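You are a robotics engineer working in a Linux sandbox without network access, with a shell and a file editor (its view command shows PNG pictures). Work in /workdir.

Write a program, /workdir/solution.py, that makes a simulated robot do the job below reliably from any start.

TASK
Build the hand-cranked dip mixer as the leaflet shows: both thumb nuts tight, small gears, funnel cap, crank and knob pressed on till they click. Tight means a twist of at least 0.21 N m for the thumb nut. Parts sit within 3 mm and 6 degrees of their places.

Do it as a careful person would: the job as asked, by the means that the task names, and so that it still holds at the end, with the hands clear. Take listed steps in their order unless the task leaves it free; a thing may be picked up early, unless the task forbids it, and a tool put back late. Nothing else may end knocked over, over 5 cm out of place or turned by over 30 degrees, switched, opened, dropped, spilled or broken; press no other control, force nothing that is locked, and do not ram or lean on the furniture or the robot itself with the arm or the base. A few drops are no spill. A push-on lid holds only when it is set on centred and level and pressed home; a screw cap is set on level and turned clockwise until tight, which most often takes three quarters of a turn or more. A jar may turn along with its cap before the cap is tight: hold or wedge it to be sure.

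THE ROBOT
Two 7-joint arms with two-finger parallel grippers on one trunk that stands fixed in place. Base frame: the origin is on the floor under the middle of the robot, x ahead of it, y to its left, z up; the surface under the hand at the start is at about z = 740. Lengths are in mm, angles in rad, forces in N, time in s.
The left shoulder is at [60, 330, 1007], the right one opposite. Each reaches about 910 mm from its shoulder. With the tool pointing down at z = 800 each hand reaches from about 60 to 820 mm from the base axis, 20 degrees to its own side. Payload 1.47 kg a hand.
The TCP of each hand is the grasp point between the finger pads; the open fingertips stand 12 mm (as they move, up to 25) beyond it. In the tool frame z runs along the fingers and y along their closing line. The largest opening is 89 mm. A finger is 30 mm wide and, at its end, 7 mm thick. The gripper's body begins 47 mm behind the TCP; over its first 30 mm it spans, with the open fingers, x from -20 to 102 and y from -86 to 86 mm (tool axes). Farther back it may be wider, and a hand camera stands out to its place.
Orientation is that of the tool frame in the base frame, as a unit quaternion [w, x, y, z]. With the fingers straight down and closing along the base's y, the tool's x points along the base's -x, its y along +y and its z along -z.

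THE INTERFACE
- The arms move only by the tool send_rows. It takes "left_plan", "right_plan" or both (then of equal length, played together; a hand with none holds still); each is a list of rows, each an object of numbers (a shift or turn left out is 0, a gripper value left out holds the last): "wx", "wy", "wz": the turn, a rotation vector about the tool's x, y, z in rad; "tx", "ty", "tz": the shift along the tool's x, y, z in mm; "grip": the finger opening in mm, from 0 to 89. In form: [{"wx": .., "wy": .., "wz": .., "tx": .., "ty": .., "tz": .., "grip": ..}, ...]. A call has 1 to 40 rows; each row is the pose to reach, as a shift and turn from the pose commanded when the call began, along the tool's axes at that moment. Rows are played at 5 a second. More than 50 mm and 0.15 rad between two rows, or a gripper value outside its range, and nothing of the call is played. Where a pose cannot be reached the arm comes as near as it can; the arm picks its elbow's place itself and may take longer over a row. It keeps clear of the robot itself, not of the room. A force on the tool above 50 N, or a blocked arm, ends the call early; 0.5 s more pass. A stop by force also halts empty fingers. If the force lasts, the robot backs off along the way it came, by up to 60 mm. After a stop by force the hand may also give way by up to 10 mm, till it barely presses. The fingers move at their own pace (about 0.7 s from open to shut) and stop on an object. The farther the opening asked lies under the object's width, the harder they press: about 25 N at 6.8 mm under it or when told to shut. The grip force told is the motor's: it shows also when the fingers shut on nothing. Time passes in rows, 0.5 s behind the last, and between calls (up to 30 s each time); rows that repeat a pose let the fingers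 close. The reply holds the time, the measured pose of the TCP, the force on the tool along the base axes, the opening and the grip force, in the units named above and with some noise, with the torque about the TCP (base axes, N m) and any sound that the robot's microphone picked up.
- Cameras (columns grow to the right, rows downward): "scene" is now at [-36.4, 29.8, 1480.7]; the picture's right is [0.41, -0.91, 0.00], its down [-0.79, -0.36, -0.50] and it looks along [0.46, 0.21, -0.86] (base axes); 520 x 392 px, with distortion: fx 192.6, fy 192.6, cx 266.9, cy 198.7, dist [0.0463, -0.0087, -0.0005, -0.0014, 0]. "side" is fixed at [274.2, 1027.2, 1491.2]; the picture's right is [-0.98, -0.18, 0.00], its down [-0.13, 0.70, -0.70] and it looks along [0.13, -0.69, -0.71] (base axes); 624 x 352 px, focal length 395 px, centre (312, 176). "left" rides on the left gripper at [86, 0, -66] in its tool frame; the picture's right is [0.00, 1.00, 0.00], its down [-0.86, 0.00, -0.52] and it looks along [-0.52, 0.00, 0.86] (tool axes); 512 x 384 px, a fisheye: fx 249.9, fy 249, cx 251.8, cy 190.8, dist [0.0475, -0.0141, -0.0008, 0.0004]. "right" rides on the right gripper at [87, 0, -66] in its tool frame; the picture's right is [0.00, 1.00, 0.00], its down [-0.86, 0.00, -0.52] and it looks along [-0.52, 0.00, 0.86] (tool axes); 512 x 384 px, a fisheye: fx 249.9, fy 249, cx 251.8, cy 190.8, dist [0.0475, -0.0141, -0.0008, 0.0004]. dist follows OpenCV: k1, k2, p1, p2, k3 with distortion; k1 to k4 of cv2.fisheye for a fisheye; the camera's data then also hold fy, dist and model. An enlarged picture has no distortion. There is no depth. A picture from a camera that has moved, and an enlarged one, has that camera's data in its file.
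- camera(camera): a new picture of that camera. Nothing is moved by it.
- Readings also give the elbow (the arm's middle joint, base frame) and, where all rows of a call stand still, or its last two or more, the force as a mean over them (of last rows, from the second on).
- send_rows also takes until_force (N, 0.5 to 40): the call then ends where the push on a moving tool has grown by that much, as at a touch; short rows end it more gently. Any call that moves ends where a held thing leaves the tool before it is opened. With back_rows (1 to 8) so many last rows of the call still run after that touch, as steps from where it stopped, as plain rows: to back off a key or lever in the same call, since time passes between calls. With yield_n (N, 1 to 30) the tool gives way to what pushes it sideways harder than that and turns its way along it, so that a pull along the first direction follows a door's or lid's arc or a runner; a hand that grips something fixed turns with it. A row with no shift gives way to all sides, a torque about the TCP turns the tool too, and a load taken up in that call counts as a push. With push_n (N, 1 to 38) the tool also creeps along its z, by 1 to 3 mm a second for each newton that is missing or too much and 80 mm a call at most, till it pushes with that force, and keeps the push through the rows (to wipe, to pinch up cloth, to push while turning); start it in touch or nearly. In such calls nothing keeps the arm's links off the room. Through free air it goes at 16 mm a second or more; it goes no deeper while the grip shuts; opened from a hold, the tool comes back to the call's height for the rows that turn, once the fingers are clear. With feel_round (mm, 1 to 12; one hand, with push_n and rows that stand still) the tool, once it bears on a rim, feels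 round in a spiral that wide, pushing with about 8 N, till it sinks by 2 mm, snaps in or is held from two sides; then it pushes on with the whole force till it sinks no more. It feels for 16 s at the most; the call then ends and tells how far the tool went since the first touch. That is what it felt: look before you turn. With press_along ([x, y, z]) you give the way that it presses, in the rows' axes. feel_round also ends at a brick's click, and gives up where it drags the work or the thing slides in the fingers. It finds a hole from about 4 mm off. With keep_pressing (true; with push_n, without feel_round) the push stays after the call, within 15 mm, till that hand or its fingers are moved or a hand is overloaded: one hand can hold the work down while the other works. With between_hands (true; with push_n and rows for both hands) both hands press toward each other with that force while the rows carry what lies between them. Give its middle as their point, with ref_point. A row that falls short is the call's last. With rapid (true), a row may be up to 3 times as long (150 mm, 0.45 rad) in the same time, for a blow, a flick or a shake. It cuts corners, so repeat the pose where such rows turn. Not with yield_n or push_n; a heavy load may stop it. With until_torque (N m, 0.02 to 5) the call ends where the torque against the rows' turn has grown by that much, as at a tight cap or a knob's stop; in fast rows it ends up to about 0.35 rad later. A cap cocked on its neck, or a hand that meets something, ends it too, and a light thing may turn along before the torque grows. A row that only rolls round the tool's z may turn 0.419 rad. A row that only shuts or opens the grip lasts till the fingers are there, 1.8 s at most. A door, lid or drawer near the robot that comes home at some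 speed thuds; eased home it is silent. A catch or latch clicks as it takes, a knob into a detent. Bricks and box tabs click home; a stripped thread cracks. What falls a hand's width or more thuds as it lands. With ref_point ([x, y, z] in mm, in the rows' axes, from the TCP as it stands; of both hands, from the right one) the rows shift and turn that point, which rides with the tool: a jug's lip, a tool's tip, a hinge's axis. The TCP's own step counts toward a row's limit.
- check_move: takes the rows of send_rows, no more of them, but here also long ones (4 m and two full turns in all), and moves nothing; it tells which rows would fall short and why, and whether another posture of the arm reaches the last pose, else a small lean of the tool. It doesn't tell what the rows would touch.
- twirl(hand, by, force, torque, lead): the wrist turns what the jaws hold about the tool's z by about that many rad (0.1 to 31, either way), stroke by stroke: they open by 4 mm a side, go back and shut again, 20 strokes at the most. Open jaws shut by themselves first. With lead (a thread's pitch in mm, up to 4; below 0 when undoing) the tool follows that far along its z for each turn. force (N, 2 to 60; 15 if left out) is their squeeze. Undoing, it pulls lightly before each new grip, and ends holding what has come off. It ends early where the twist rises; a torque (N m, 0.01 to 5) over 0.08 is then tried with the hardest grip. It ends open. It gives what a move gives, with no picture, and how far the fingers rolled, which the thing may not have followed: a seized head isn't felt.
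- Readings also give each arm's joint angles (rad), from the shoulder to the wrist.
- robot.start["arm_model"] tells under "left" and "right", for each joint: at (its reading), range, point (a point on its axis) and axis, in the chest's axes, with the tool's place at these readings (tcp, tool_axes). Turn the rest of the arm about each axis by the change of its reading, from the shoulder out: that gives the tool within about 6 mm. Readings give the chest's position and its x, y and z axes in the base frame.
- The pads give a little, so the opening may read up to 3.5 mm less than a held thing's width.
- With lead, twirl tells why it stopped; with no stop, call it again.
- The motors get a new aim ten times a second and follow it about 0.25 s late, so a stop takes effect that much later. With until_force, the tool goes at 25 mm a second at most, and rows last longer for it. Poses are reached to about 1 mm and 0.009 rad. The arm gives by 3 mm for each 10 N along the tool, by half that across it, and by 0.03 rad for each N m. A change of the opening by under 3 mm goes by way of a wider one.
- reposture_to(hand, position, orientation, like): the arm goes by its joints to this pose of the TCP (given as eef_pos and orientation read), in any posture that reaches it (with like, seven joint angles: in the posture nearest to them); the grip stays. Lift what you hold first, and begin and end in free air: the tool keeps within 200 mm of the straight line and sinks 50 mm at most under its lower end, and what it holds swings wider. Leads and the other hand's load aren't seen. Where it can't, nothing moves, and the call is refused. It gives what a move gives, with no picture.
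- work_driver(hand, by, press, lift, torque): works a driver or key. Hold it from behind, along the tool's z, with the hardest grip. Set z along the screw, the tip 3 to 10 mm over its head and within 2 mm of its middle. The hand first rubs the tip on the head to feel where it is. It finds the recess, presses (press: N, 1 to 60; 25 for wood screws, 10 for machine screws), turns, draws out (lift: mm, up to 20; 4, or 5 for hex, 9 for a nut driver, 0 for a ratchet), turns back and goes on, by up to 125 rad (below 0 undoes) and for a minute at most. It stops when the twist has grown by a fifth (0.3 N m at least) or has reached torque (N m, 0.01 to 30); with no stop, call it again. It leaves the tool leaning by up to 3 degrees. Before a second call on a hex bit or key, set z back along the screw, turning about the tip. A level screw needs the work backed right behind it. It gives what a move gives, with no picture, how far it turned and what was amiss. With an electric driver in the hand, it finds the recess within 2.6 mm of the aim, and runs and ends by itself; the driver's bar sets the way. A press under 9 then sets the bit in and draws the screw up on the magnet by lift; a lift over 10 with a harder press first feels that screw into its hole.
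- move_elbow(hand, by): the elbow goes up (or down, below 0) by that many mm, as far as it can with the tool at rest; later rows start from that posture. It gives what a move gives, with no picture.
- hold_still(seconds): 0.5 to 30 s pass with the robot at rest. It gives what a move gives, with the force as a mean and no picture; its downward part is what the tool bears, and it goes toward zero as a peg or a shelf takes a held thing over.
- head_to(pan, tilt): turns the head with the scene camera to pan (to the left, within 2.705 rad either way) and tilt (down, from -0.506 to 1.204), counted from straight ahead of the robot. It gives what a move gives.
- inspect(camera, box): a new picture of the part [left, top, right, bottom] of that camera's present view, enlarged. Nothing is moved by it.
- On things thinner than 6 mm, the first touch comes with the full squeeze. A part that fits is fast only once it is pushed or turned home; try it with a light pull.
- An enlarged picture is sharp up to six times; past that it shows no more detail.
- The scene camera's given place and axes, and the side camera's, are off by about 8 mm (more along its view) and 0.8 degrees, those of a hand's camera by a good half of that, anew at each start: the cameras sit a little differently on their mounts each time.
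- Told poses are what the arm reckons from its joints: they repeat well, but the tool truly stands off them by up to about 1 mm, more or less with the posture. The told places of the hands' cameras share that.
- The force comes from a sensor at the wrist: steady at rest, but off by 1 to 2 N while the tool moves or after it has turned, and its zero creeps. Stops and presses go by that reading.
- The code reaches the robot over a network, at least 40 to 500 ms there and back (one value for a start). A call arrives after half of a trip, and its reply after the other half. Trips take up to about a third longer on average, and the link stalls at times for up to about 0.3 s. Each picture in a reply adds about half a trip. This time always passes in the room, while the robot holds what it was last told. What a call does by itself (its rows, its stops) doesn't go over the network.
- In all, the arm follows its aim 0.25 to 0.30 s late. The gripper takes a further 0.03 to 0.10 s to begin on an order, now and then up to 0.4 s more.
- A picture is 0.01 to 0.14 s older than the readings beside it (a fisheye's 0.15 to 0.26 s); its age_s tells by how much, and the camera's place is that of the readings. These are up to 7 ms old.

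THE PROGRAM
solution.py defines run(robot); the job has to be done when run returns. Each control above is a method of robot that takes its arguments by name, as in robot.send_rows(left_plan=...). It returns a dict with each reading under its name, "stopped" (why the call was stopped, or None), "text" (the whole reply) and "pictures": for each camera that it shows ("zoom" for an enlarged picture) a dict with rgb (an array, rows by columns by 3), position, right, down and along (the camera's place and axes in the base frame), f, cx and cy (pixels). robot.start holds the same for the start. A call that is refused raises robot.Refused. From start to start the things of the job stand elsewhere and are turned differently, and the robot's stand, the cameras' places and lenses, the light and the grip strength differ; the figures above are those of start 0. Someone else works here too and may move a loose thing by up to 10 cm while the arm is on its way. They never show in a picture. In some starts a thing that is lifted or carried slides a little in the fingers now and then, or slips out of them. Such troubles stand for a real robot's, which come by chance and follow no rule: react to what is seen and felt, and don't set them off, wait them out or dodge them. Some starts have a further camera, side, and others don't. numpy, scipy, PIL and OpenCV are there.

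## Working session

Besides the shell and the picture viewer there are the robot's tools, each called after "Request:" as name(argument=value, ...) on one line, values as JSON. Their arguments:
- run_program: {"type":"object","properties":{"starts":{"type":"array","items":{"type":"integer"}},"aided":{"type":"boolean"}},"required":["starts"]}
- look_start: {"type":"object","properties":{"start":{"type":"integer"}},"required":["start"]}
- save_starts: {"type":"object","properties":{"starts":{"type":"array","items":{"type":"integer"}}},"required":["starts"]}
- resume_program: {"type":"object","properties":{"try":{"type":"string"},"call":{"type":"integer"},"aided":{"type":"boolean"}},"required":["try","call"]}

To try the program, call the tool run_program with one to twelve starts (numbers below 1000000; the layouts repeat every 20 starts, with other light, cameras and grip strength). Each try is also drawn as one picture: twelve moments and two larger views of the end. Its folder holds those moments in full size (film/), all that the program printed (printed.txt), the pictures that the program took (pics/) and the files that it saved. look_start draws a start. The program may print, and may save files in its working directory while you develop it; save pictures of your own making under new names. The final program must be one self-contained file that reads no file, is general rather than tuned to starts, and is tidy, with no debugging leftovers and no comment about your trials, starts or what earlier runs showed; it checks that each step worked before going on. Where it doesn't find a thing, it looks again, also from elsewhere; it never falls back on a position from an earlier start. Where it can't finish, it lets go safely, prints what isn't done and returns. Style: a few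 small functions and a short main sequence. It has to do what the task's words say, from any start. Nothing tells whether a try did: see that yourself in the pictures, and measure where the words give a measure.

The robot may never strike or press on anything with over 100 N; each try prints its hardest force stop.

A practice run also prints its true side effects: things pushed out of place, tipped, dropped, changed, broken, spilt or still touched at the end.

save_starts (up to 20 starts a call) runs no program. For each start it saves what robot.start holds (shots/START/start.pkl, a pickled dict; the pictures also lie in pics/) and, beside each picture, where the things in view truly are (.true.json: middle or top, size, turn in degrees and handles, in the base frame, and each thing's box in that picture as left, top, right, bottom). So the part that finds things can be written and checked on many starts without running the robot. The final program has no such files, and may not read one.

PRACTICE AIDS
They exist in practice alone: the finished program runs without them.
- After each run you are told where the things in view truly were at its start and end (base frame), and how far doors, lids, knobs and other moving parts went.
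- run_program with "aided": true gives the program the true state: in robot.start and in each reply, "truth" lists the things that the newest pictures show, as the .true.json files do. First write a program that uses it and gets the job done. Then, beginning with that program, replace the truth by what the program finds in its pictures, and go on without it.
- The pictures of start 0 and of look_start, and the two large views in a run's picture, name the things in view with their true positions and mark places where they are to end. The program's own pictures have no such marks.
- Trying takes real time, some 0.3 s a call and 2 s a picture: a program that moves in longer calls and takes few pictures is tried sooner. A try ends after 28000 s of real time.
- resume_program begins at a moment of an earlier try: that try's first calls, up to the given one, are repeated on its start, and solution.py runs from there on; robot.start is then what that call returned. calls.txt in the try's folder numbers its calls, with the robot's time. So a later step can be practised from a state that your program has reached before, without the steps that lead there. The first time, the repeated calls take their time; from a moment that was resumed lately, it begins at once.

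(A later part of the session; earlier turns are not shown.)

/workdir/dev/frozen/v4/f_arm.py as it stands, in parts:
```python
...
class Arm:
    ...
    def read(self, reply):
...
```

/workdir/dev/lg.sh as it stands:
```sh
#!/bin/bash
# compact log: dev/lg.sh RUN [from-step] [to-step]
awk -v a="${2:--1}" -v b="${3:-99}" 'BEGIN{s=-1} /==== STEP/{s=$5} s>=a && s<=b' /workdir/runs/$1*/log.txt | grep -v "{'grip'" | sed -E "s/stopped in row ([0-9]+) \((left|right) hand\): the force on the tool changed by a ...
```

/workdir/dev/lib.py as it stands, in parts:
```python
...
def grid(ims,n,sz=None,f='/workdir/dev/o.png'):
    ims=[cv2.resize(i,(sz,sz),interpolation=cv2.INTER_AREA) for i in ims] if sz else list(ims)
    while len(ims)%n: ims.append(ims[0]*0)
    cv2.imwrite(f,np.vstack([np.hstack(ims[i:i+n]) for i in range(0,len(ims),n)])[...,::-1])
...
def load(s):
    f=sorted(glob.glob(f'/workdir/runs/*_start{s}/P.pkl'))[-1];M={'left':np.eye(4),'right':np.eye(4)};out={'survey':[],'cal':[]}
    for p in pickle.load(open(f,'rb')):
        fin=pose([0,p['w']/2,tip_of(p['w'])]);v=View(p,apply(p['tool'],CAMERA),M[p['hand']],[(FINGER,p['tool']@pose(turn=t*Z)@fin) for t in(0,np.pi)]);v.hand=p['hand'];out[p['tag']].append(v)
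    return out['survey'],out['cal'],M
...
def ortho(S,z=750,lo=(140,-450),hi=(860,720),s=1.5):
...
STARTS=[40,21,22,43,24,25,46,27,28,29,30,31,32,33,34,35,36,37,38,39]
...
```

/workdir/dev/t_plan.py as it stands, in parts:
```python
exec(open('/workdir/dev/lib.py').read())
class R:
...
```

Request:
run_program(starts=[80,83,84,86,87,89,91,94,96,98])

```text
start 80: the program ran to its end; ended at 2329 s after 1377 calls; force stops 0; side effects: none; picture: runs/019_start80/film.png
truly, at the start (base frame, mm): mixer base middle [395.0, 220.0, 813.0], turned -90.0 degrees; bowl ring middle [334.0, 417.0, 747.0], turned -93.0 degrees; dip bowl middle [453.0, 409.0, 775.0], turned -91.0 degrees; gear deck middle [362.0, 595.0, 776.0], turned 40.0 degrees; mixer whisk middle [405.0, 99.0, 754.0], turned -100.0 degrees; mixer whisk middle [619.0, -146.0, 785.0], turned 128.0 degrees; thrust washer middle [385.0, 53.0, 761.0], turned -90.0 degrees; drive gear middle [255.0, -8.0, 778.0], turned 0.0 degrees; spacer sleeve middle [308.0, -176.0, 762.0], turned -56.0 degrees; spacer sleeve middle [199.0, 80.0, 752.0], turned 155.0 degrees; gear cover middle [576.0, 550.0, 765.0], turned 0.0 degrees; feed funnel middle [472.0, -90.0, 811.0], turned -98.0 degrees; small gear middle [527.0, 274.0, 749.0], turned -87.0 degrees; small gear middle [264.0, 253.0, 749.0], turned -44.0 degrees; thumb nut middle [225.0, 167.0, 748.0], turned -16.0 degrees; thumb nut middle [456.0, -196.0, 748.0], turned -62.0 degrees
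truly, at the end (base frame, mm): mixer base middle [395.0, 220.0, 813.0], turned -90.0 degrees; bowl ring middle [394.0, 220.0, 763.0], turned 168.0 degrees; dip bowl middle [418.0, 416.0, 784.0], turned -78.0 degrees; gear deck middle [362.0, 595.0, 776.0], turned 40.0 degrees; mixer whisk middle [620.0, 421.0, 754.0], turned -70.0 degrees; mixer whisk middle [619.0, -146.0, 785.0], turned 128.0 degrees; thrust washer middle [385.0, 53.0, 761.0], turned -90.0 degrees; drive gear middle [255.0, -8.0, 778.0], turned 0.0 degrees; spacer sleeve middle [308.0, -176.0, 762.0], turned -56.0 degrees; spacer sleeve middle [199.0, 80.0, 752.0], turned 155.0 degrees; gear cover middle [576.0, 550.0, 765.0], turned 0.0 degrees; feed funnel middle [472.0, -90.0, 811.0], turned -98.0 degrees; small gear middle [527.0, 274.0, 749.0], turned -87.0 degrees; small gear middle [264.0, 253.0, 749.0], turned -44.0 degrees; thumb nut middle [230.0, 130.0, 748.0], turned 45.0 degrees; thumb nut middle [456.0, -196.0, 748.0], turned -62.0 degrees
Not built in: bowl, deck, whisk, whisk, small_gear, small_gear, washer, drive_gear, sleeve, sleeve, cover, nut, nut, funnel, cap, crank, knob
calls 1377 t 2328.4

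start 83: the program ran to its end; ended at 1827 s after 1128 calls; force stops 0; side effects: none; picture: runs/019_start83/film.png
truly, at the start (base frame, mm): mixer base middle [507.0, 111.0, 813.0], turned -85.0 degrees; bowl ring middle [441.0, 343.0, 747.0], turned -93.0 degrees; dip bowl middle [559.0, 308.0, 775.0], turned -91.0 degrees; gear deck middle [415.0, 457.0, 775.0], turned -9.0 degrees; mixer whisk middle [308.0, -197.0, 785.0], turned -81.0 degrees; mixer whisk middle [614.0, 116.0, 785.0], turned 156.0 degrees; thrust washer middle [485.0, -47.0, 761.0], turned -90.0 degrees; drive gear middle [351.0, -365.0, 768.0], turned -170.0 degrees; spacer sleeve middle [390.0, 138.0, 752.0], turned -50.0 degrees; spacer sleeve middle [315.0, -115.0, 750.0], turned 2.0 degrees; gear cover middle [609.0, 490.0, 765.0], turned -93.0 degrees; feed funnel middle [574.0, -196.0, 811.0], turned -92.0 degrees; small gear middle [327.0, 178.0, 757.0], turned 56.0 degrees; small gear middle [472.0, -240.0, 759.0], turned -151.0 degrees; thumb nut middle [680.0, -145.0, 748.0], turned -147.0 degrees; thumb nut middle [392.0, 67.0, 748.0], turned 118.0 degrees
truly, at the end (base frame, mm): mixer base middle [507.0, 111.0, 813.0], turned -85.0 degrees; bowl ring middle [508.0, 110.0, 763.0], turned -172.0 degrees; dip bowl middle [509.0, 111.0, 796.0], turned -148.0 degrees; gear deck middle [512.0, 110.0, 858.0], turned -85.0 degrees; mixer whisk middle [495.0, 126.0, 817.0], turned -65.0 degrees; mixer whisk middle [500.0, 92.0, 817.0], turned 86.0 degrees; thrust washer middle [538.0, 113.0, 845.0], turned -41.0 degrees; drive gear middle [538.0, 113.0, 876.0], turned -135.0 degrees; spacer sleeve middle [500.0, 183.0, 855.0], turned 89.0 degrees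; spacer sleeve middle [514.0, 39.0, 855.0], turned 126.0 degrees; gear cover middle [511.0, 112.0, 878.0], turned -85.0 degrees; feed funnel middle [472.0, 108.0, 865.0], turned -89.0 degrees; small gear middle [500.0, 93.0, 856.0], turned 94.0 degrees; small gear middle [495.0, 126.0, 856.0], turned -88.0 degrees; thumb nut middle [501.0, 182.0, 880.0], turned -31.0 degrees; thumb nut middle [513.0, 39.0, 880.0], turned -34.0 degrees
The mixer is built.
calls 1128 t 1827.0

start 84: the program ran to its end; ended at 1618 s after 972 calls; force stops 0; side effects: pc ice tipped; pc ice was pushed out of place; picture: runs/019_start84/film.png
truly, at the start (base frame, mm): mixer base middle [404.0, 203.0, 813.0], turned -84.0 degrees; bowl ring middle [304.0, 436.0, 747.0], turned -1.0 degrees; dip bowl middle [438.0, 412.0, 775.0], turned -81.0 degrees; gear deck middle [227.0, 544.0, 776.0], turned -112.0 degrees; mixer whisk middle [617.0, -75.0, 785.0], turned -176.0 degrees; mixer whisk middle [472.0, -210.0, 785.0], turned 98.0 degrees; thrust washer middle [385.0, 53.0, 761.0], turned -90.0 degrees; drive gear middle [247.0, -255.0, 768.0], turned -161.0 degrees; spacer sleeve middle [505.0, 99.0, 752.0], turned 114.0 degrees; spacer sleeve middle [228.0, 54.0, 752.0], turned -104.0 degrees; gear cover middle [530.0, 605.0, 762.0], turned 37.0 degrees; feed funnel middle [485.0, -130.0, 811.0], turned -90.0 degrees; small gear middle [240.0, 233.0, 761.0], turned -51.0 degrees; small gear middle [294.0, -170.0, 759.0], turned 50.0 degrees; thumb nut middle [223.0, 147.0, 748.0], turned 159.0 degrees; thumb nut middle [384.0, -169.0, 758.0], turned -47.0 degrees
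truly, at the end (base frame, mm): mixer base middle [404.0, 203.0, 813.0], turned -84.0 degrees; bowl ring middle [403.0, 203.0, 763.0], turned -90.0 degrees; dip bowl middle [403.0, 203.0, 796.0], turned -165.0 degrees; gear deck middle [407.0, 202.0, 858.0], turned -83.0 degrees; mixer whisk middle [395.0, 184.0, 817.0], turned -109.0 degrees; mixer whisk middle [392.0, 219.0, 817.0], turned 138.0 degrees; thrust washer middle [434.0, 205.0, 846.0], turned -23.0 degrees; drive gear middle [434.0, 205.0, 876.0], turned -34.0 degrees; spacer sleeve middle [412.0, 132.0, 855.0], turned 137.0 degrees; spacer sleeve middle [395.0, 275.0, 855.0], turned -112.0 degrees; gear cover middle [408.0, 203.0, 878.0], turned -83.0 degrees; feed funnel middle [368.0, 198.0, 865.0], turned -10.0 degrees; small gear middle [395.0, 184.0, 856.0], turned 104.0 degrees; small gear middle [392.0, 219.0, 856.0], turned 74.0 degrees; thumb nut middle [412.0, 131.0, 880.0], turned 144.0 degrees; thumb nut middle [395.0, 274.0, 880.0], turned 29.0 degrees
The mixer is built.
calls 972 t 1618.0

start 86: the program ran to its end; ended at 9382 s after 5280 calls; force stops 0; side effects: none; picture: runs/019_start86/film.png
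truly, at the start (base frame, mm): mixer base middle [532.0, 66.0, 813.0], turned -91.0 degrees; bowl ring middle [415.0, 230.0, 747.0], turned -89.0 degrees; dip bowl middle [532.0, 242.0, 775.0], turned -92.0 degrees; gear deck middle [483.0, 410.0, 775.0], turned -167.0 degrees; mixer whisk middle [632.0, -176.0, 785.0], turned 37.0 degrees; mixer whisk middle [403.0, 5.0, 785.0], turned -63.0 degrees; thrust washer middle [486.0, -119.0, 761.0], turned -99.0 degrees; drive gear middle [624.0, -368.0, 768.0], turned -115.0 degrees; spacer sleeve middle [319.0, 74.0, 752.0], turned 12.0 degrees; spacer sleeve middle [418.0, -313.0, 762.0], turned -54.0 degrees; gear cover middle [725.0, 434.0, 765.0], turned -5.0 degrees; feed funnel middle [581.0, -268.0, 811.0], turned -91.0 degrees; small gear middle [350.0, 143.0, 749.0], turned 130.0 degrees; small gear middle [339.0, -24.0, 749.0], turned 152.0 degrees; thumb nut middle [397.0, -169.0, 758.0], turned 98.0 degrees; thumb nut middle [399.0, -99.0, 758.0], turned 109.0 degrees
truly, at the end (base frame, mm): mixer base middle [531.0, 66.0, 813.0], turned -91.0 degrees; bowl ring middle [531.0, 65.0, 763.0], turned -77.0 degrees; dip bowl middle [532.0, 65.0, 796.0], turned -124.0 degrees; gear deck middle [535.0, 65.0, 858.0], turned -91.0 degrees; mixer whisk middle [521.0, 48.0, 817.0], turned 123.0 degrees; mixer whisk middle [522.0, 83.0, 817.0], turned -63.0 degrees; thrust washer middle [561.0, 64.0, 845.0], turned -54.0 degrees; drive gear middle [561.0, 65.0, 876.0], turned -55.0 degrees; spacer sleeve middle [532.0, 138.0, 855.0], turned 56.0 degrees; spacer sleeve middle [530.0, -7.0, 855.0], turned -10.0 degrees; gear cover middle [536.0, 66.0, 878.0], turned -91.0 degrees; feed funnel middle [495.0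, 67.0, 865.0], turned -77.0 degrees; small gear middle [520.0, 48.0, 856.0], turned 144.0 degrees; small gear middle [521.0, 83.0, 856.0], turned 151.0 degrees; thumb nut middle [533.0, 138.0, 880.0], turned 54.0 degrees; thumb nut middle [530.0, -6.0, 880.0], turned 111.0 degrees
Not built in: crank, knob
calls 5280 t 9382.3

start 87: the program ran to its end; ended at 1786 s after 1128 calls; force stops 0; side effects: none; picture: runs/019_start87/film.png
truly, at the start (base frame, mm): mixer base middle [447.0, 111.0, 813.0], turned 78.0 degrees; bowl ring middle [291.0, 300.0, 747.0], turned -84.0 degrees; dip bowl middle [502.0, 298.0, 775.0], turned -94.0 degrees; gear deck middle [236.0, 258.0, 774.0], turned -93.0 degrees; mixer whisk middle [204.0, 69.0, 785.0], turned -128.0 degrees; mixer whisk middle [644.0, -159.0, 785.0], turned 84.0 degrees; thrust washer middle [385.0, -47.0, 761.0], turned -90.0 degrees; drive gear middle [346.0, -131.0, 778.0], turned -53.0 degrees; spacer sleeve middle [410.0, -271.0, 762.0], turned -103.0 degrees; spacer sleeve middle [230.0, -352.0, 752.0], turned 162.0 degrees; gear cover middle [459.0, 464.0, 762.0], turned -7.0 degrees; feed funnel middle [485.0, -230.0, 811.0], turned -90.0 degrees; small gear middle [324.0, -342.0, 749.0], turned -178.0 degrees; small gear middle [618.0, -104.0, 749.0], turned -177.0 degrees; thumb nut middle [311.0, 53.0, 748.0], turned -112.0 degrees; thumb nut middle [200.0, -219.0, 748.0], turned -34.0 degrees
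truly, at the end (base frame, mm): mixer base middle [447.0, 111.0, 813.0], turned 78.0 degrees; bowl ring middle [446.0, 110.0, 763.0], turned -90.0 degrees; dip bowl middle [446.0, 110.0, 796.0], turned 145.0 degrees; gear deck middle [450.0, 110.0, 858.0], turned -102.0 degrees; mixer whisk middle [440.0, 129.0, 817.0], turned -99.0 degrees; mixer whisk middle [433.0, 95.0, 817.0], turned 132.0 degrees; thrust washer middle [476.0, 104.0, 846.0], turned -71.0 degrees; drive gear middle [476.0, 105.0, 876.0], turned -13.0 degrees; spacer sleeve middle [433.0, 41.0, 855.0], turned -115.0 degrees; spacer sleeve middle [462.0, 182.0, 855.0], turned -14.0 degrees; gear cover middle [450.0, 111.0, 878.0], turned -102.0 degrees; feed funnel middle [411.0, 118.0, 865.0], turned -104.0 degrees; small gear middle [440.0, 129.0, 856.0], turned -135.0 degrees; small gear middle [434.0, 95.0, 856.0], turned -24.0 degrees; thumb nut middle [462.0, 181.0, 880.0], turned -20.0 degrees; thumb nut middle [432.0, 40.0, 880.0], turned 98.0 degrees
The mixer is built.
calls 1128 t 1786.1

start 89: the program ran to its end; ended at 1909 s after 1056 calls; force stops 0; side effects: none; picture: runs/019_start89/film.png
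truly, at the start (base frame, mm): mixer base middle [400.0, 173.0, 813.0], turned -95.0 degrees; bowl ring middle [259.0, 286.0, 747.0], turned -2.0 degrees; dip bowl middle [470.0, 342.0, 775.0], turned -90.0 degrees; gear deck middle [261.0, 558.0, 776.0], turned 89.0 degrees; mixer whisk middle [188.0, -134.0, 785.0], turned 144.0 degrees; mixer whisk middle [235.0, 180.0, 785.0], turned -163.0 degrees; thrust washer middle [385.0, 3.0, 761.0], turned -90.0 degrees; drive gear middle [333.0, -255.0, 776.0], turned -90.0 degrees; spacer sleeve middle [400.0, -172.0, 762.0], turned 147.0 degrees; spacer sleeve middle [294.0, 126.0, 752.0], turned 117.0 degrees; gear cover middle [518.0, 522.0, 765.0], turned 155.0 degrees; feed funnel middle [488.0, -196.0, 811.0], turned -92.0 degrees; small gear middle [630.0, -94.0, 749.0], turned 179.0 degrees; small gear middle [695.0, -128.0, 749.0], turned 131.0 degrees; thumb nut middle [403.0, -244.0, 758.0], turned -120.0 degrees; thumb nut middle [197.0, -216.0, 748.0], turned -99.0 degrees
truly, at the end (base frame, mm): mixer base middle [400.0, 173.0, 813.0], turned -94.0 degrees; bowl ring middle [399.0, 173.0, 763.0], turned 6.0 degrees; dip bowl middle [399.0, 174.0, 796.0], turned 175.0 degrees; gear deck middle [404.0, 172.0, 858.0], turned -95.0 degrees; mixer whisk middle [391.0, 191.0, 817.0], turned 144.0 degrees; mixer whisk middle [388.0, 156.0, 817.0], turned -29.0 degrees; thrust washer middle [430.0, 170.0, 846.0], turned -33.0 degrees; drive gear middle [430.0, 170.0, 876.0], turned -129.0 degrees; spacer sleeve middle [394.0, 101.0, 855.0], turned -172.0 degrees; spacer sleeve middle [405.0, 244.0, 855.0], turned -66.0 degrees; gear cover middle [405.0, 173.0, 878.0], turned -94.0 degrees; feed funnel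 middle [364.0, 175.0, 865.0], turned -96.0 degrees; small gear middle [388.0, 156.0, 856.0], turned 117.0 degrees; small gear middle [391.0, 191.0, 856.0], turned -153.0 degrees; thumb nut middle [405.0, 245.0, 880.0], turned -131.0 degrees; thumb nut middle [395.0, 101.0, 880.0], turned -134.0 degrees
The mixer is built.
calls 1056 t 1909.1

start 91: the program ran to its end; ended at 1619 s after 1036 calls; force stops 0; side effects: none; picture: runs/019_start91/film.png
truly, at the start (base frame, mm): mixer base middle [494.0, 152.0, 813.0], turned -85.0 degrees; bowl ring middle [394.0, 368.0, 747.0], turned -96.0 degrees; dip bowl middle [551.0, 351.0, 775.0], turned -86.0 degrees; gear deck middle [390.0, 449.0, 776.0], turned 99.0 degrees; mixer whisk middle [563.0, -271.0, 785.0], turned 86.0 degrees; mixer whisk middle [362.0, -319.0, 785.0], turned -103.0 degrees; thrust washer middle [485.0, 3.0, 761.0], turned -90.0 degrees; drive gear middle [305.0, 1.0, 768.0], turned -44.0 degrees; spacer sleeve middle [307.0, 235.0, 752.0], turned -57.0 degrees; spacer sleeve middle [313.0, -209.0, 752.0], turned 99.0 degrees; gear cover middle [553.0, 518.0, 765.0], turned -84.0 degrees; feed funnel middle [622.0, -156.0, 811.0], turned -112.0 degrees; small gear middle [380.0, 257.0, 749.0], turned -33.0 degrees; small gear middle [370.0, 113.0, 749.0], turned -111.0 degrees; thumb nut middle [426.0, -18.0, 758.0], turned -169.0 degrees; thumb nut middle [513.0, -55.0, 758.0], turned 139.0 degrees
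truly, at the end (base frame, mm): mixer base middle [494.0, 152.0, 813.0], turned -85.0 degrees; bowl ring middle [493.0, 152.0, 763.0], turned -164.0 degrees; dip bowl middle [494.0, 152.0, 796.0], turned -157.0 degrees; gear deck middle [497.0, 152.0, 858.0], turned -85.0 degrees; mixer whisk middle [485.0, 133.0, 817.0], turned -180.0 degrees; mixer whisk middle [481.0, 168.0, 817.0], turned -50.0 degrees; thrust washer middle [523.0, 154.0, 846.0], turned -25.0 degrees; drive gear middle [524.0, 153.0, 876.0], turned -37.0 degrees; spacer sleeve middle [489.0, 223.0, 855.0], turned -54.0 degrees; spacer sleeve middle [500.0, 81.0, 855.0], turned 136.0 degrees; gear cover middle [498.0, 152.0, 878.0], turned -85.0 degrees; feed funnel middle [458.0, 148.0, 865.0], turned -102.0 degrees; small gear middle [481.0, 168.0, 856.0], turned -86.0 degrees; small gear middle [485.0, 133.0, 856.0], turned -166.0 degrees; thumb nut middle [488.0, 224.0, 880.0], turned -154.0 degrees; thumb nut middle [500.0, 80.0, 880.0], turned 116.0 degrees
The mixer is built.
calls 1036 t 1618.7

start 94: the program ran to its end; ended at 1602 s after 1015 calls; force stops 0; side effects: none; picture: runs/019_start94/film.png
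truly, at the start (base frame, mm): mixer base middle [524.0, 207.0, 813.0], turned -95.0 degrees; bowl ring middle [374.0, 398.0, 747.0], turned -8.0 degrees; dip bowl middle [596.0, 391.0, 775.0], turned -91.0 degrees; gear deck middle [392.0, 454.0, 776.0], turned 12.0 degrees; mixer whisk middle [698.0, -162.0, 785.0], turned 127.0 degrees; mixer whisk middle [671.0, 116.0, 785.0], turned -120.0 degrees; thrust washer middle [485.0, 53.0, 761.0], turned -90.0 degrees; drive gear middle [360.0, -110.0, 778.0], turned -31.0 degrees; spacer sleeve middle [302.0, 186.0, 763.0], turned 142.0 degrees; spacer sleeve middle [428.0, -233.0, 752.0], turned -22.0 degrees; gear cover middle [576.0, 554.0, 765.0], turned -92.0 degrees; feed funnel middle [585.0, -130.0, 811.0], turned -90.0 degrees; small gear middle [407.0, 277.0, 749.0], turned 118.0 degrees; small gear middle [497.0, -241.0, 749.0], turned 43.0 degrees; thumb nut middle [701.0, -77.0, 748.0], turned -62.0 degrees; thumb nut middle [324.0, 103.0, 748.0], turned -28.0 degrees
truly, at the end (base frame, mm): mixer base middle [524.0, 207.0, 813.0], turned -95.0 degrees; bowl ring middle [524.0, 207.0, 763.0], turned -99.0 degrees; dip bowl middle [524.0, 208.0, 796.0], turned 173.0 degrees; gear deck middle [528.0, 207.0, 858.0], turned -95.0 degrees; mixer whisk middle [516.0, 227.0, 817.0], turned 171.0 degrees; mixer whisk middle [512.0, 192.0, 817.0], turned 10.0 degrees; thrust washer middle [555.0, 205.0, 846.0], turned -32.0 degrees; drive gear middle [555.0, 205.0, 876.0], turned 11.0 degrees; spacer sleeve middle [531.0, 278.0, 855.0], turned 167.0 degrees; spacer sleeve middle [517.0, 135.0, 855.0], turned 3.0 degrees; gear cover middle [529.0, 207.0, 878.0], turned -95.0 degrees; feed funnel middle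 [489.0, 211.0, 865.0], turned -79.0 degrees; small gear middle [516.0, 226.0, 856.0], turned -146.0 degrees; small gear middle [513.0, 192.0, 856.0], turned 10.0 degrees; thumb nut middle [518.0, 135.0, 880.0], turned 44.0 degrees; thumb nut middle [531.0, 279.0, 880.0], turned -45.0 degrees
The mixer is built.
calls 1015 t 1601.8

start 96: the program ran to its end; ended at 1949 s after 1035 calls; force stops 0; side effects: none; picture: runs/019_start96/film.png
truly, at the start (base frame, mm): mixer base middle [398.0, 98.0, 813.0], turned -90.0 degrees; bowl ring middle [257.0, 61.0, 747.0], turned -73.0 degrees; dip bowl middle [484.0, 288.0, 775.0], turned -93.0 degrees; gear deck middle [236.0, 419.0, 776.0], turned 67.0 degrees; mixer whisk middle [573.0, -304.0, 785.0], turned -173.0 degrees; mixer whisk middle [542.0, -244.0, 785.0], turned 113.0 degrees; thrust washer middle [385.0, -47.0, 761.0], turned -90.0 degrees; drive gear middle [223.0, -162.0, 774.0], turned 50.0 degrees; spacer sleeve middle [309.0, -55.0, 762.0], turned -109.0 degrees; spacer sleeve middle [523.0, 80.0, 752.0], turned -165.0 degrees; gear cover middle [474.0, 473.0, 765.0], turned -129.0 degrees; feed funnel middle [471.0, -250.0, 811.0], turned -94.0 degrees; small gear middle [198.0, -47.0, 749.0], turned -173.0 degrees; small gear middle [283.0, 242.0, 761.0], turned 77.0 degrees; thumb nut middle [217.0, -329.0, 748.0], turned 22.0 degrees; thumb nut middle [447.0, -344.0, 748.0], turned 121.0 degrees
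truly, at the end (base frame, mm): mixer base middle [398.0, 98.0, 813.0], turned -90.0 degrees; bowl ring middle [398.0, 98.0, 763.0], turned -60.0 degrees; dip bowl middle [398.0, 98.0, 796.0], turned -152.0 degrees; gear deck middle [402.0, 97.0, 858.0], turned -90.0 degrees; mixer whisk middle [389.0, 115.0, 817.0], turned -108.0 degrees; mixer whisk middle [389.0, 79.0, 817.0], turned -147.0 degrees; thrust washer middle [429.0, 97.0, 846.0], turned 1.0 degrees; drive gear middle [429.0, 97.0, 876.0], turned -79.0 degrees; spacer sleeve middle [397.0, 25.0, 855.0], turned -109.0 degrees; spacer sleeve middle [398.0, 170.0, 855.0], turned 165.0 degrees; gear cover middle [403.0, 98.0, 878.0], turned -90.0 degrees; feed funnel middle [363.0, 98.0, 865.0], turned -95.0 degrees; small gear middle [389.0, 115.0, 856.0], turned -170.0 degrees; small gear middle [389.0, 80.0, 856.0], turned 76.0 degrees; thumb nut middle [398.0, 26.0, 880.0], turned 140.0 degrees; thumb nut middle [398.0, 170.0, 880.0], turned -130.0 degrees
The mixer is built.
calls 1035 t 1948.5

start 98: the program ran to its end; ended at 1462 s after 1153 calls; force stops 0; side effects: none; picture: runs/019_start98/film.png
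truly, at the start (base frame, mm): mixer base middle [578.0, 204.0, 813.0], turned 13.0 degrees; bowl ring middle [497.0, 439.0, 747.0], turned -91.0 degrees; dip bowl middle [647.0, 390.0, 775.0], turned -80.0 degrees; gear deck middle [435.0, 447.0, 775.0], turned 88.0 degrees; mixer whisk middle [558.0, 11.0, 760.0], turned -111.0 degrees; mixer whisk middle [629.0, 74.0, 785.0], turned -8.0 degrees; thrust washer middle [535.0, 53.0, 761.0], turned -90.0 degrees; drive gear middle [470.0, -123.0, 778.0], turned 161.0 degrees; spacer sleeve middle [372.0, -35.0, 752.0], turned 121.0 degrees; spacer sleeve middle [366.0, 225.0, 752.0], turned 66.0 degrees; gear cover middle [709.0, 567.0, 763.0], turned -5.0 degrees; feed funnel middle [626.0, -155.0, 811.0], turned -95.0 degrees; small gear middle [372.0, 46.0, 749.0], turned -41.0 degrees; small gear middle [343.0, -192.0, 749.0], turned 86.0 degrees; thumb nut middle [407.0, -261.0, 748.0], turned 38.0 degrees; thumb nut middle [539.0, -32.0, 758.0], turned 94.0 degrees
truly, at the end (base frame, mm): mixer base middle [578.0, 204.0, 813.0], turned 13.0 degrees; bowl ring middle [577.0, 204.0, 763.0], turned -100.0 degrees; dip bowl middle [576.0, 203.0, 796.0], turned -98.0 degrees; gear deck middle [580.0, 201.0, 858.0], turned -166.0 degrees; mixer whisk middle [558.0, 11.0, 760.0], turned -111.0 degrees; mixer whisk middle [593.0, 219.0, 817.0], turned 6.0 degrees; thrust washer middle [535.0, 53.0, 761.0], turned -90.0 degrees; drive gear middle [470.0, -123.0, 778.0], turned 161.0 degrees; spacer sleeve middle [372.0, -35.0, 752.0], turned 121.0 degrees; spacer sleeve middle [366.0, 225.0, 752.0], turned 66.0 degrees; gear cover middle [709.0, 567.0, 763.0], turned -5.0 degrees; feed funnel middle [626.0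, -155.0, 811.0], turned -95.0 degrees; small gear middle [372.0, 46.0, 749.0], turned -41.0 degrees; small gear middle [343.0, -192.0, 749.0], turned 86.0 degrees; thumb nut middle [407.0, -261.0, 748.0], turned 38.0 degrees; thumb nut middle [539.0, -32.0, 758.0], turned 94.0 degrees
Not built in: whisk, small_gear, small_gear, washer, drive_gear, sleeve, sleeve, cover, nut, nut, funnel, cap, crank, knob
calls 1153 t 1461.5
```

```bash
cd /workdir; sort -k2 -n /tmp/mem.log | tail -2; for r in runs/019_*; do echo "== $r"; grep -E 'TROUBLE|REFUSED|INSERT \w+ False' $r/log.txt | cut -c1-110 | sed -E 's/ t[0-9]+\]/]/' | awk '{k=$0; sub(/^\[[0-9]+\]/,"",k); if(k==p){n++} else {if(n)printf(" (+%d)",n); n=0; printf("\n%s",$0)}; p=k} END{if(n)printf(" (+%d)",n); print ""}' | grep -v '^$' | head -14; done
```

```text
04:23:33 2692 292 288 282
04:22:22 2693 323 282 280
== runs/019_start80
[412] INSERT bowl False h 5.5 
[433] INSERT bowl False h 6.1 
[454] INSERT bowl False h 5.2 
[455] TROUBLE the bowl does not go home
[476] TROUBLE the bowl is not in the fingers as it should be
[538] TROUBLE the bowl has slipped out of the fingers
[667] TROUBLE the bowl is not where it was
[788] REFUSED reposture_to it found no way there; nothing moved {'position': [135.57, 20.51, 936.93], 'l
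[788] TROUBLE refused: it found no way there; nothing moved
[919] TROUBLE the bowl is not where it was
[1040] REFUSED reposture_to it found no way there; nothing moved {'position': [30.06, -407.5, 930.84], '
[1040] TROUBLE refused: it found no way there; nothing moved
[1065] TROUBLE the bowl is not where it was (+1)
[1212] REFUSED reposture_to it found no way there; nothing moved {'position': [111.87, 229.56, 899.99], 
== runs/019_start83
[257] TROUBLE the bowl is no longer where it was
[501] TROUBLE the fingers did not close on the small_gear
[536] TROUBLE the small_gear has slipped out of the fingers
== runs/019_start84
[417] REFUSED reposture_to it found no way there; nothing moved {'position': [296.04, 220.17, 915.25], 'l
[417] TROUBLE refused: it found no way there; nothing moved
== runs/019_start86
[328] TROUBLE the whisk has slipped out of the fingers
[761] TROUBLE the nut has slipped out of the fingers
[1249] TROUBLE the crank cannot be taken in a way that suits (+11)
== runs/019_start87
== runs/019_start89
[360] TROUBLE the whisk does not sit as it should
== runs/019_start91
== runs/019_start94
[876] TROUBLE the crank has slipped out of the fingers
== runs/019_start96
[607] TROUBLE the sleeve is no longer where it was
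== runs/019_start98
[382] TROUBLE the whisk is not where it was (+1)
[425] TROUBLE no place to look from
[449] TROUBLE the whisk is not where it was (+2)
[713] TROUBLE no whisk is in sight
[838] TROUBLE the whisk is not where it was (+4)
```

```bash
cd /workdir; for r in runs/019_*; do echo $r $(stat -c %y $r/fit001.jpg $r/log.txt 2>/dev/null| cut -c12-19) $(grep -oE 'choose \w+ [0-9.]+s' $r/log.txt | awk '{s+=$3} END{print "choose",NR,s}') $(grep -oE 'update [0-9]+ [0-9]+s' $r/log.txt | awk '{s+=$3} END{print "update",NR,s}'); done; ls runs/019_start84 | grep -v '^fit' | head -40; tail -3 /tmp/mem.log; awk 'NR%30==1' /tmp/mem.log | head -30
```

```text
runs/019_start80 05:09:44 choose 47 84.1 update 26 373
runs/019_start83 05:07:38 choose 63 100.3 update 8 202
runs/019_start84 05:02:43 choose 43 93.7 update 3 111
runs/019_start86 08:04:23 choose 2114 1741.8 update 135 407
runs/019_start87 05:07:53 choose 67 79.7 update 7 238
runs/019_start89 05:09:39 choose 49 78.3 update 4 193
runs/019_start91 05:04:10 choose 63 91.9 update 5 135
runs/019_start94 05:03:52 choose 55 70.8 update 4 234
runs/019_start96 05:09:54 choose 52 83.7 update 4 181
runs/019_start98 04:54:30 choose 88 106.8 update 20 340
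calls.txt
film
film.png
log.txt
pics
printed.txt
scan0435.pkl
scan0461.pkl
solution.py
state00_139.pkl
state01_183.pkl
state02_227.pkl
state03_267.pkl
state04_307.pkl
state05_353.pkl
state06_394.pkl
state06_461.pkl
state07_500.pkl
state08_551.pkl
state09_600.pkl
state10_644.pkl
state11_691.pkl
state12_730.pkl
state13_772.pkl
state14_812.pkl
state15_850.pkl
state16_892.pkl
state17_931.pkl
06:11:25 593 288 17 15
06:11:35 594 288 17 15
06:11:45 594 288 17 15
04:14:50 356 17 13 4
04:19:50 2098 259 258 254
04:24:54 2491 296 283 282
04:29:55 2537 296 283 282
04:34:56 2505 296 283 281
04:39:57 2522 296 283 281
04:44:58 2580 296 283 282
04:49:58 2543 296 284 282
04:54:59 2345 290 284 282
05:00:00 2329 290 284 282
05:05:01 1690 290 288 284
05:10:02 648 287 18 17
05:15:03 636 288 17 15
05:20:04 628 288 17 15
05:25:05 632 288 17 15
05:30:06 626 288 17 15
05:35:08 626 287 17 15
05:40:09 626 288 17 15
05:45:10 626 288 17 15
05:50:11 625 288 17 15
05:55:12 616 288 17 15
06:00:13 597 288 17 15
06:05:14 595 288 17 15
06:10:15 593 288 17 15
```

```bash
cd /workdir && for r in runs/019_*; do echo $r $(ls $r | grep -c '^fit') $(ls $r/pics | wc -l) $(du -sm $r | cut -f1); done; ls runs/019_start84 | grep '^fit' | head -3; df -h /workdir | tail -1; grep -E 'REFUSED|CALL|STEP' runs/019_start84/log.txt | sed -n 1,14p | cut -c1-220; cat runs/019_start84/printed.txt | tail -3
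```

```text
runs/019_start80 222 776 187
runs/019_start83 672 528 152
runs/019_start84 744 450 168
runs/019_start86 1994 2396 590
runs/019_start87 912 514 184
runs/019_start89 838 478 168
runs/019_start91 622 480 129
runs/019_start94 580 466 142
runs/019_start96 628 466 121
runs/019_start98 560 678 196
fit002.jpg
fit002.pkl
fit003.jpg
/dev/vda        252G  7.0G   75G   9% /
[0 t0] CALL sweep
[139 t167] ==== STEP 0 ring
[183 t259] ==== STEP 1 bowl
[227 t314] ==== STEP 2 deck
[267 t368] ==== STEP 3 whisk
[307 t424] ==== STEP 4 whisk
[353 t483] ==== STEP 5 small_gear
[394 t534] ==== STEP 6 small_gear
[417 t571] REFUSED reposture_to it found no way there; nothing moved {'position': [296.04, 220.17, 915.25], 'like': [0.24, -0.94, 0.0, 2.97, 0.34, 0.94, -1.14]}
[417 t571] CALL recover
[419 t574] CALL scan [396.54 182.54 817.71]
[435 t589] CALL set_down left
[444 t607] CALL scan [510.35 390.38 749.87]
[461 t624] ==== STEP 6 small_gear
The mixer is built.
calls 972 t 1618.0
```

View /workdir/runs/019_start84/film.png

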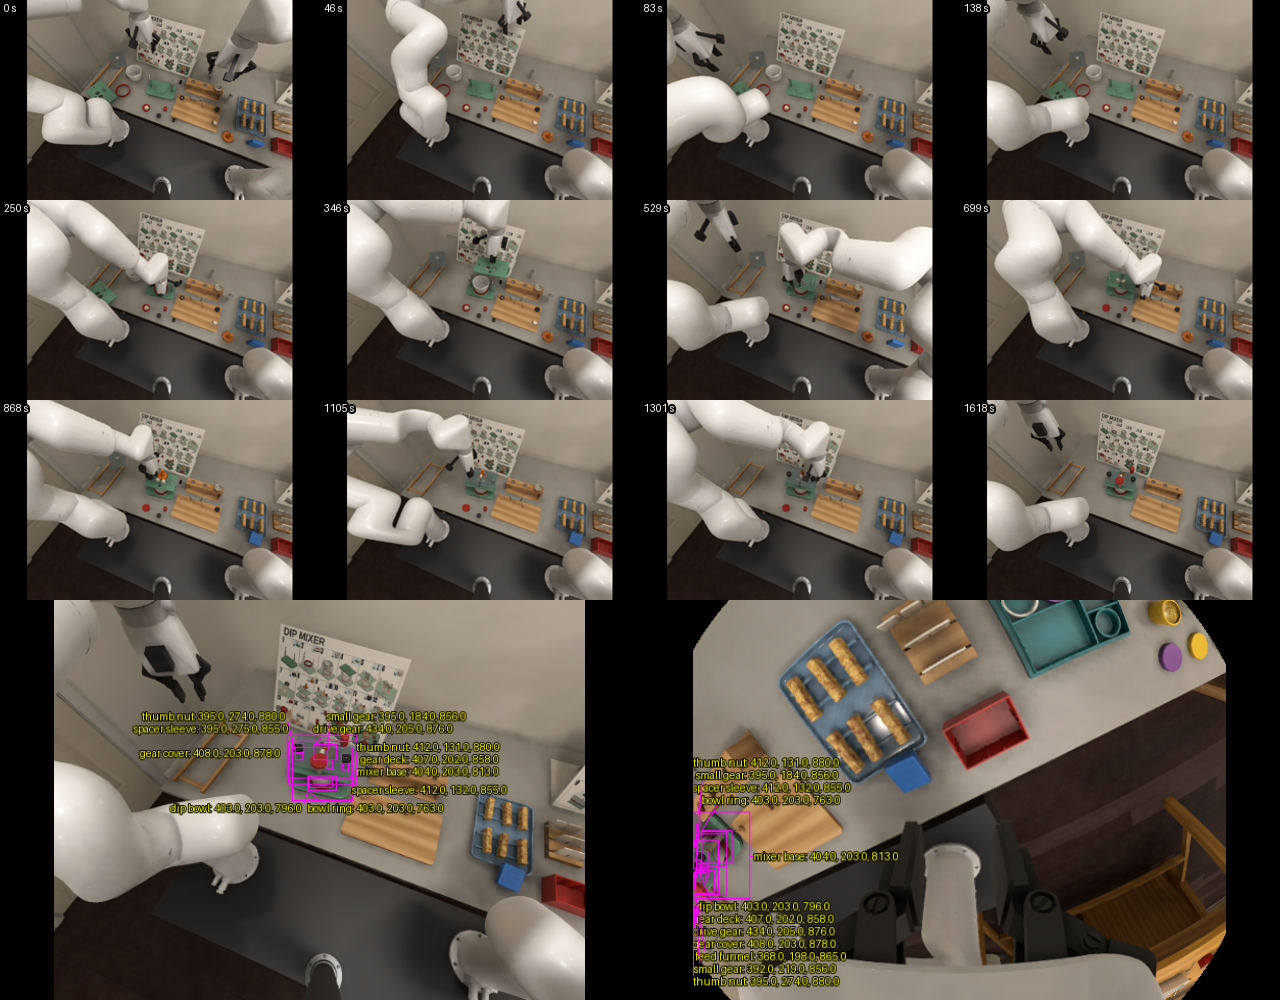

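```bash
cd /workdir && cat > /tmp/cl.py <<'P'
exec(open('/workdir/dev/lib.py').read())
ims=[]
for s in STARTS:
    S,C,M=load(s);im=ortho(S,750,(100,-560),(800,-180),.72);cv2.putText(im,str(s%20),(20,40),0,1,(255,255,0),2);ims.append(im)
grid(ims,7)
P
OMP_NUM_THREADS=1 python3 /tmp/cl.py; dev/lg.sh 019_start84 8 8 | head -24
```

```text
[551] ==== STEP 8 drive_gear
[551] choose drive_gear 4.7s right cost 4.2 tilt 20 w 22 G [8.54 0. 42.59]
[561] fit#169 drive_gear 2 m 0.81 d [0.45 -0.46 -0.47] deg [0.09 0.33 0.03] at [247.3 -255.07 739.62] tilt 0.2
[561] fit#170 drive_gear 2 m 0.81 d [-0.01 0.01 -0.02] deg [0.01 0.01 0.01] at [247.37 -255.09 739.61] tilt 0.0
[561] fit#171 drive_gear 2 m 0.81 d [-0. -0. -0.] deg [0. 0. 0.] at [247.3 -255.07 739.62] tilt 0.2
[561] choose drive_gear 5.0s right cost 4.2 tilt 20 w 22 G [8.54 0. 42.59]
[567] fit#172 drive_gear 1 m 0.79 d [-0.41 0.27 0.07] deg [-0.01 -0. -0.] at [246.96 -254.82 739.68] tilt 0.0
[568] r 7 {tx: -0.23, ty: 0.26, tz: 34.03} {uf: 5} -> [244.2 -244.9 787.6] F [0.7 -0.1 -0.1] M [0.01 0.09 -0.03] w 34.3 
[569] r 3 {tx: -0.2, ty: -0.12, tz: 5.68} {uf: 4} -> [245.1 -246.6 782.6] F [0.2 -0.3 -0.4] M [0.03 0.01 -0.01] w 34.3 
[571] r 4 {tx: 6.83, ty: -0.03, tz: -18.8} {uf: 20} -> [244.9 -246. 802.2] F [0.1 0.1 -0.1] M [0. 0.02 0.] w 21.7 
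[573] fit#173 drive_gear 1 m 0.73 d [-0.07 0.02 -0.02] deg [-0. -0. -0.32] at [246.98 -254.13 759.3] tilt 0.1
[573] fit#174 drive_gear 1 m 0.73 d [-0.04 0.01 -0.07] deg [-0.07 -0.05 -0.19] at [246.97 -254.13 759.36] tilt 0.1
[583] fit#175 mixer 2 m 0.70 d [0.32 0.42 -0.65] deg [0.01 -0.01 0.33] at [1.67 -1.94 -0.77] tilt 0.0
[583] fit#176 deck 2 m 0.81 d [-0.21 0.12 -0.11] deg [0. -0.01 0.08] at [403.77 201.76 835.56] tilt 0.0
[587] fit#177 drive_gear 1 m 0.72 d [-0.15 -0.13 -0.01] deg [0. -0.01 0.34] at [433.97 205.34 892.53] tilt 0.2
[587] fit#178 drive_gear 1 m 0.72 d [-0.09 -0.13 -0.1] deg [0.07 -0.12 0.19] at [433.95 205.32 892.63] tilt 0.3
[588] r 1 {tx: 0.21, ty: 0.07, tz: 0.08} -> [429. 199.1 935.3] F [0.1 -0.2 -0.1] M [0.01 0.02 0.01] w 21.7 
[589] r 1 {tx: 0.2, ty: 0.22, tz: 0.07} -> [430. 199.4 934.9] F [0.3 0.1 -0.3] M [-0.02 0.05 0.02] w 21.7 
[590] r 31 {tx: -21.65, ty: -0.86, tz: 57.64} {uf: 5} -> [429.5 199. 890.] F [-0.9 0. 0.8] M [-0.02 -0.02 -0.01] w 21.7 STOP27
[590] INSERT drive_gear True h -0.3 
[592] r 6 {tz: -40.0} -> [420.4 188.3 927.1] F [0.4 -0.3 -0.1] M [0.05 0.05 0.02] w 33.6 
[600] fit#179 drive_gear 2 m 0.72 d [0.2 0.18 -0.19] deg [0.32 -0.06 -0.02] at [434.47 205.78 847.37] tilt 0.2
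[600] fit#180 drive_gear 2 m 0.72 d [0.01 0.03 -0.03] deg [0.01 -0. 0.] at [434.47 205.73 847.34] tilt 0.0
[600] fit#181 drive_gear 2 m 0.72 d [0. 0. 0.] deg [-0. 0. -0.] at [434.47 205.78 847.38] tilt 0.2
```

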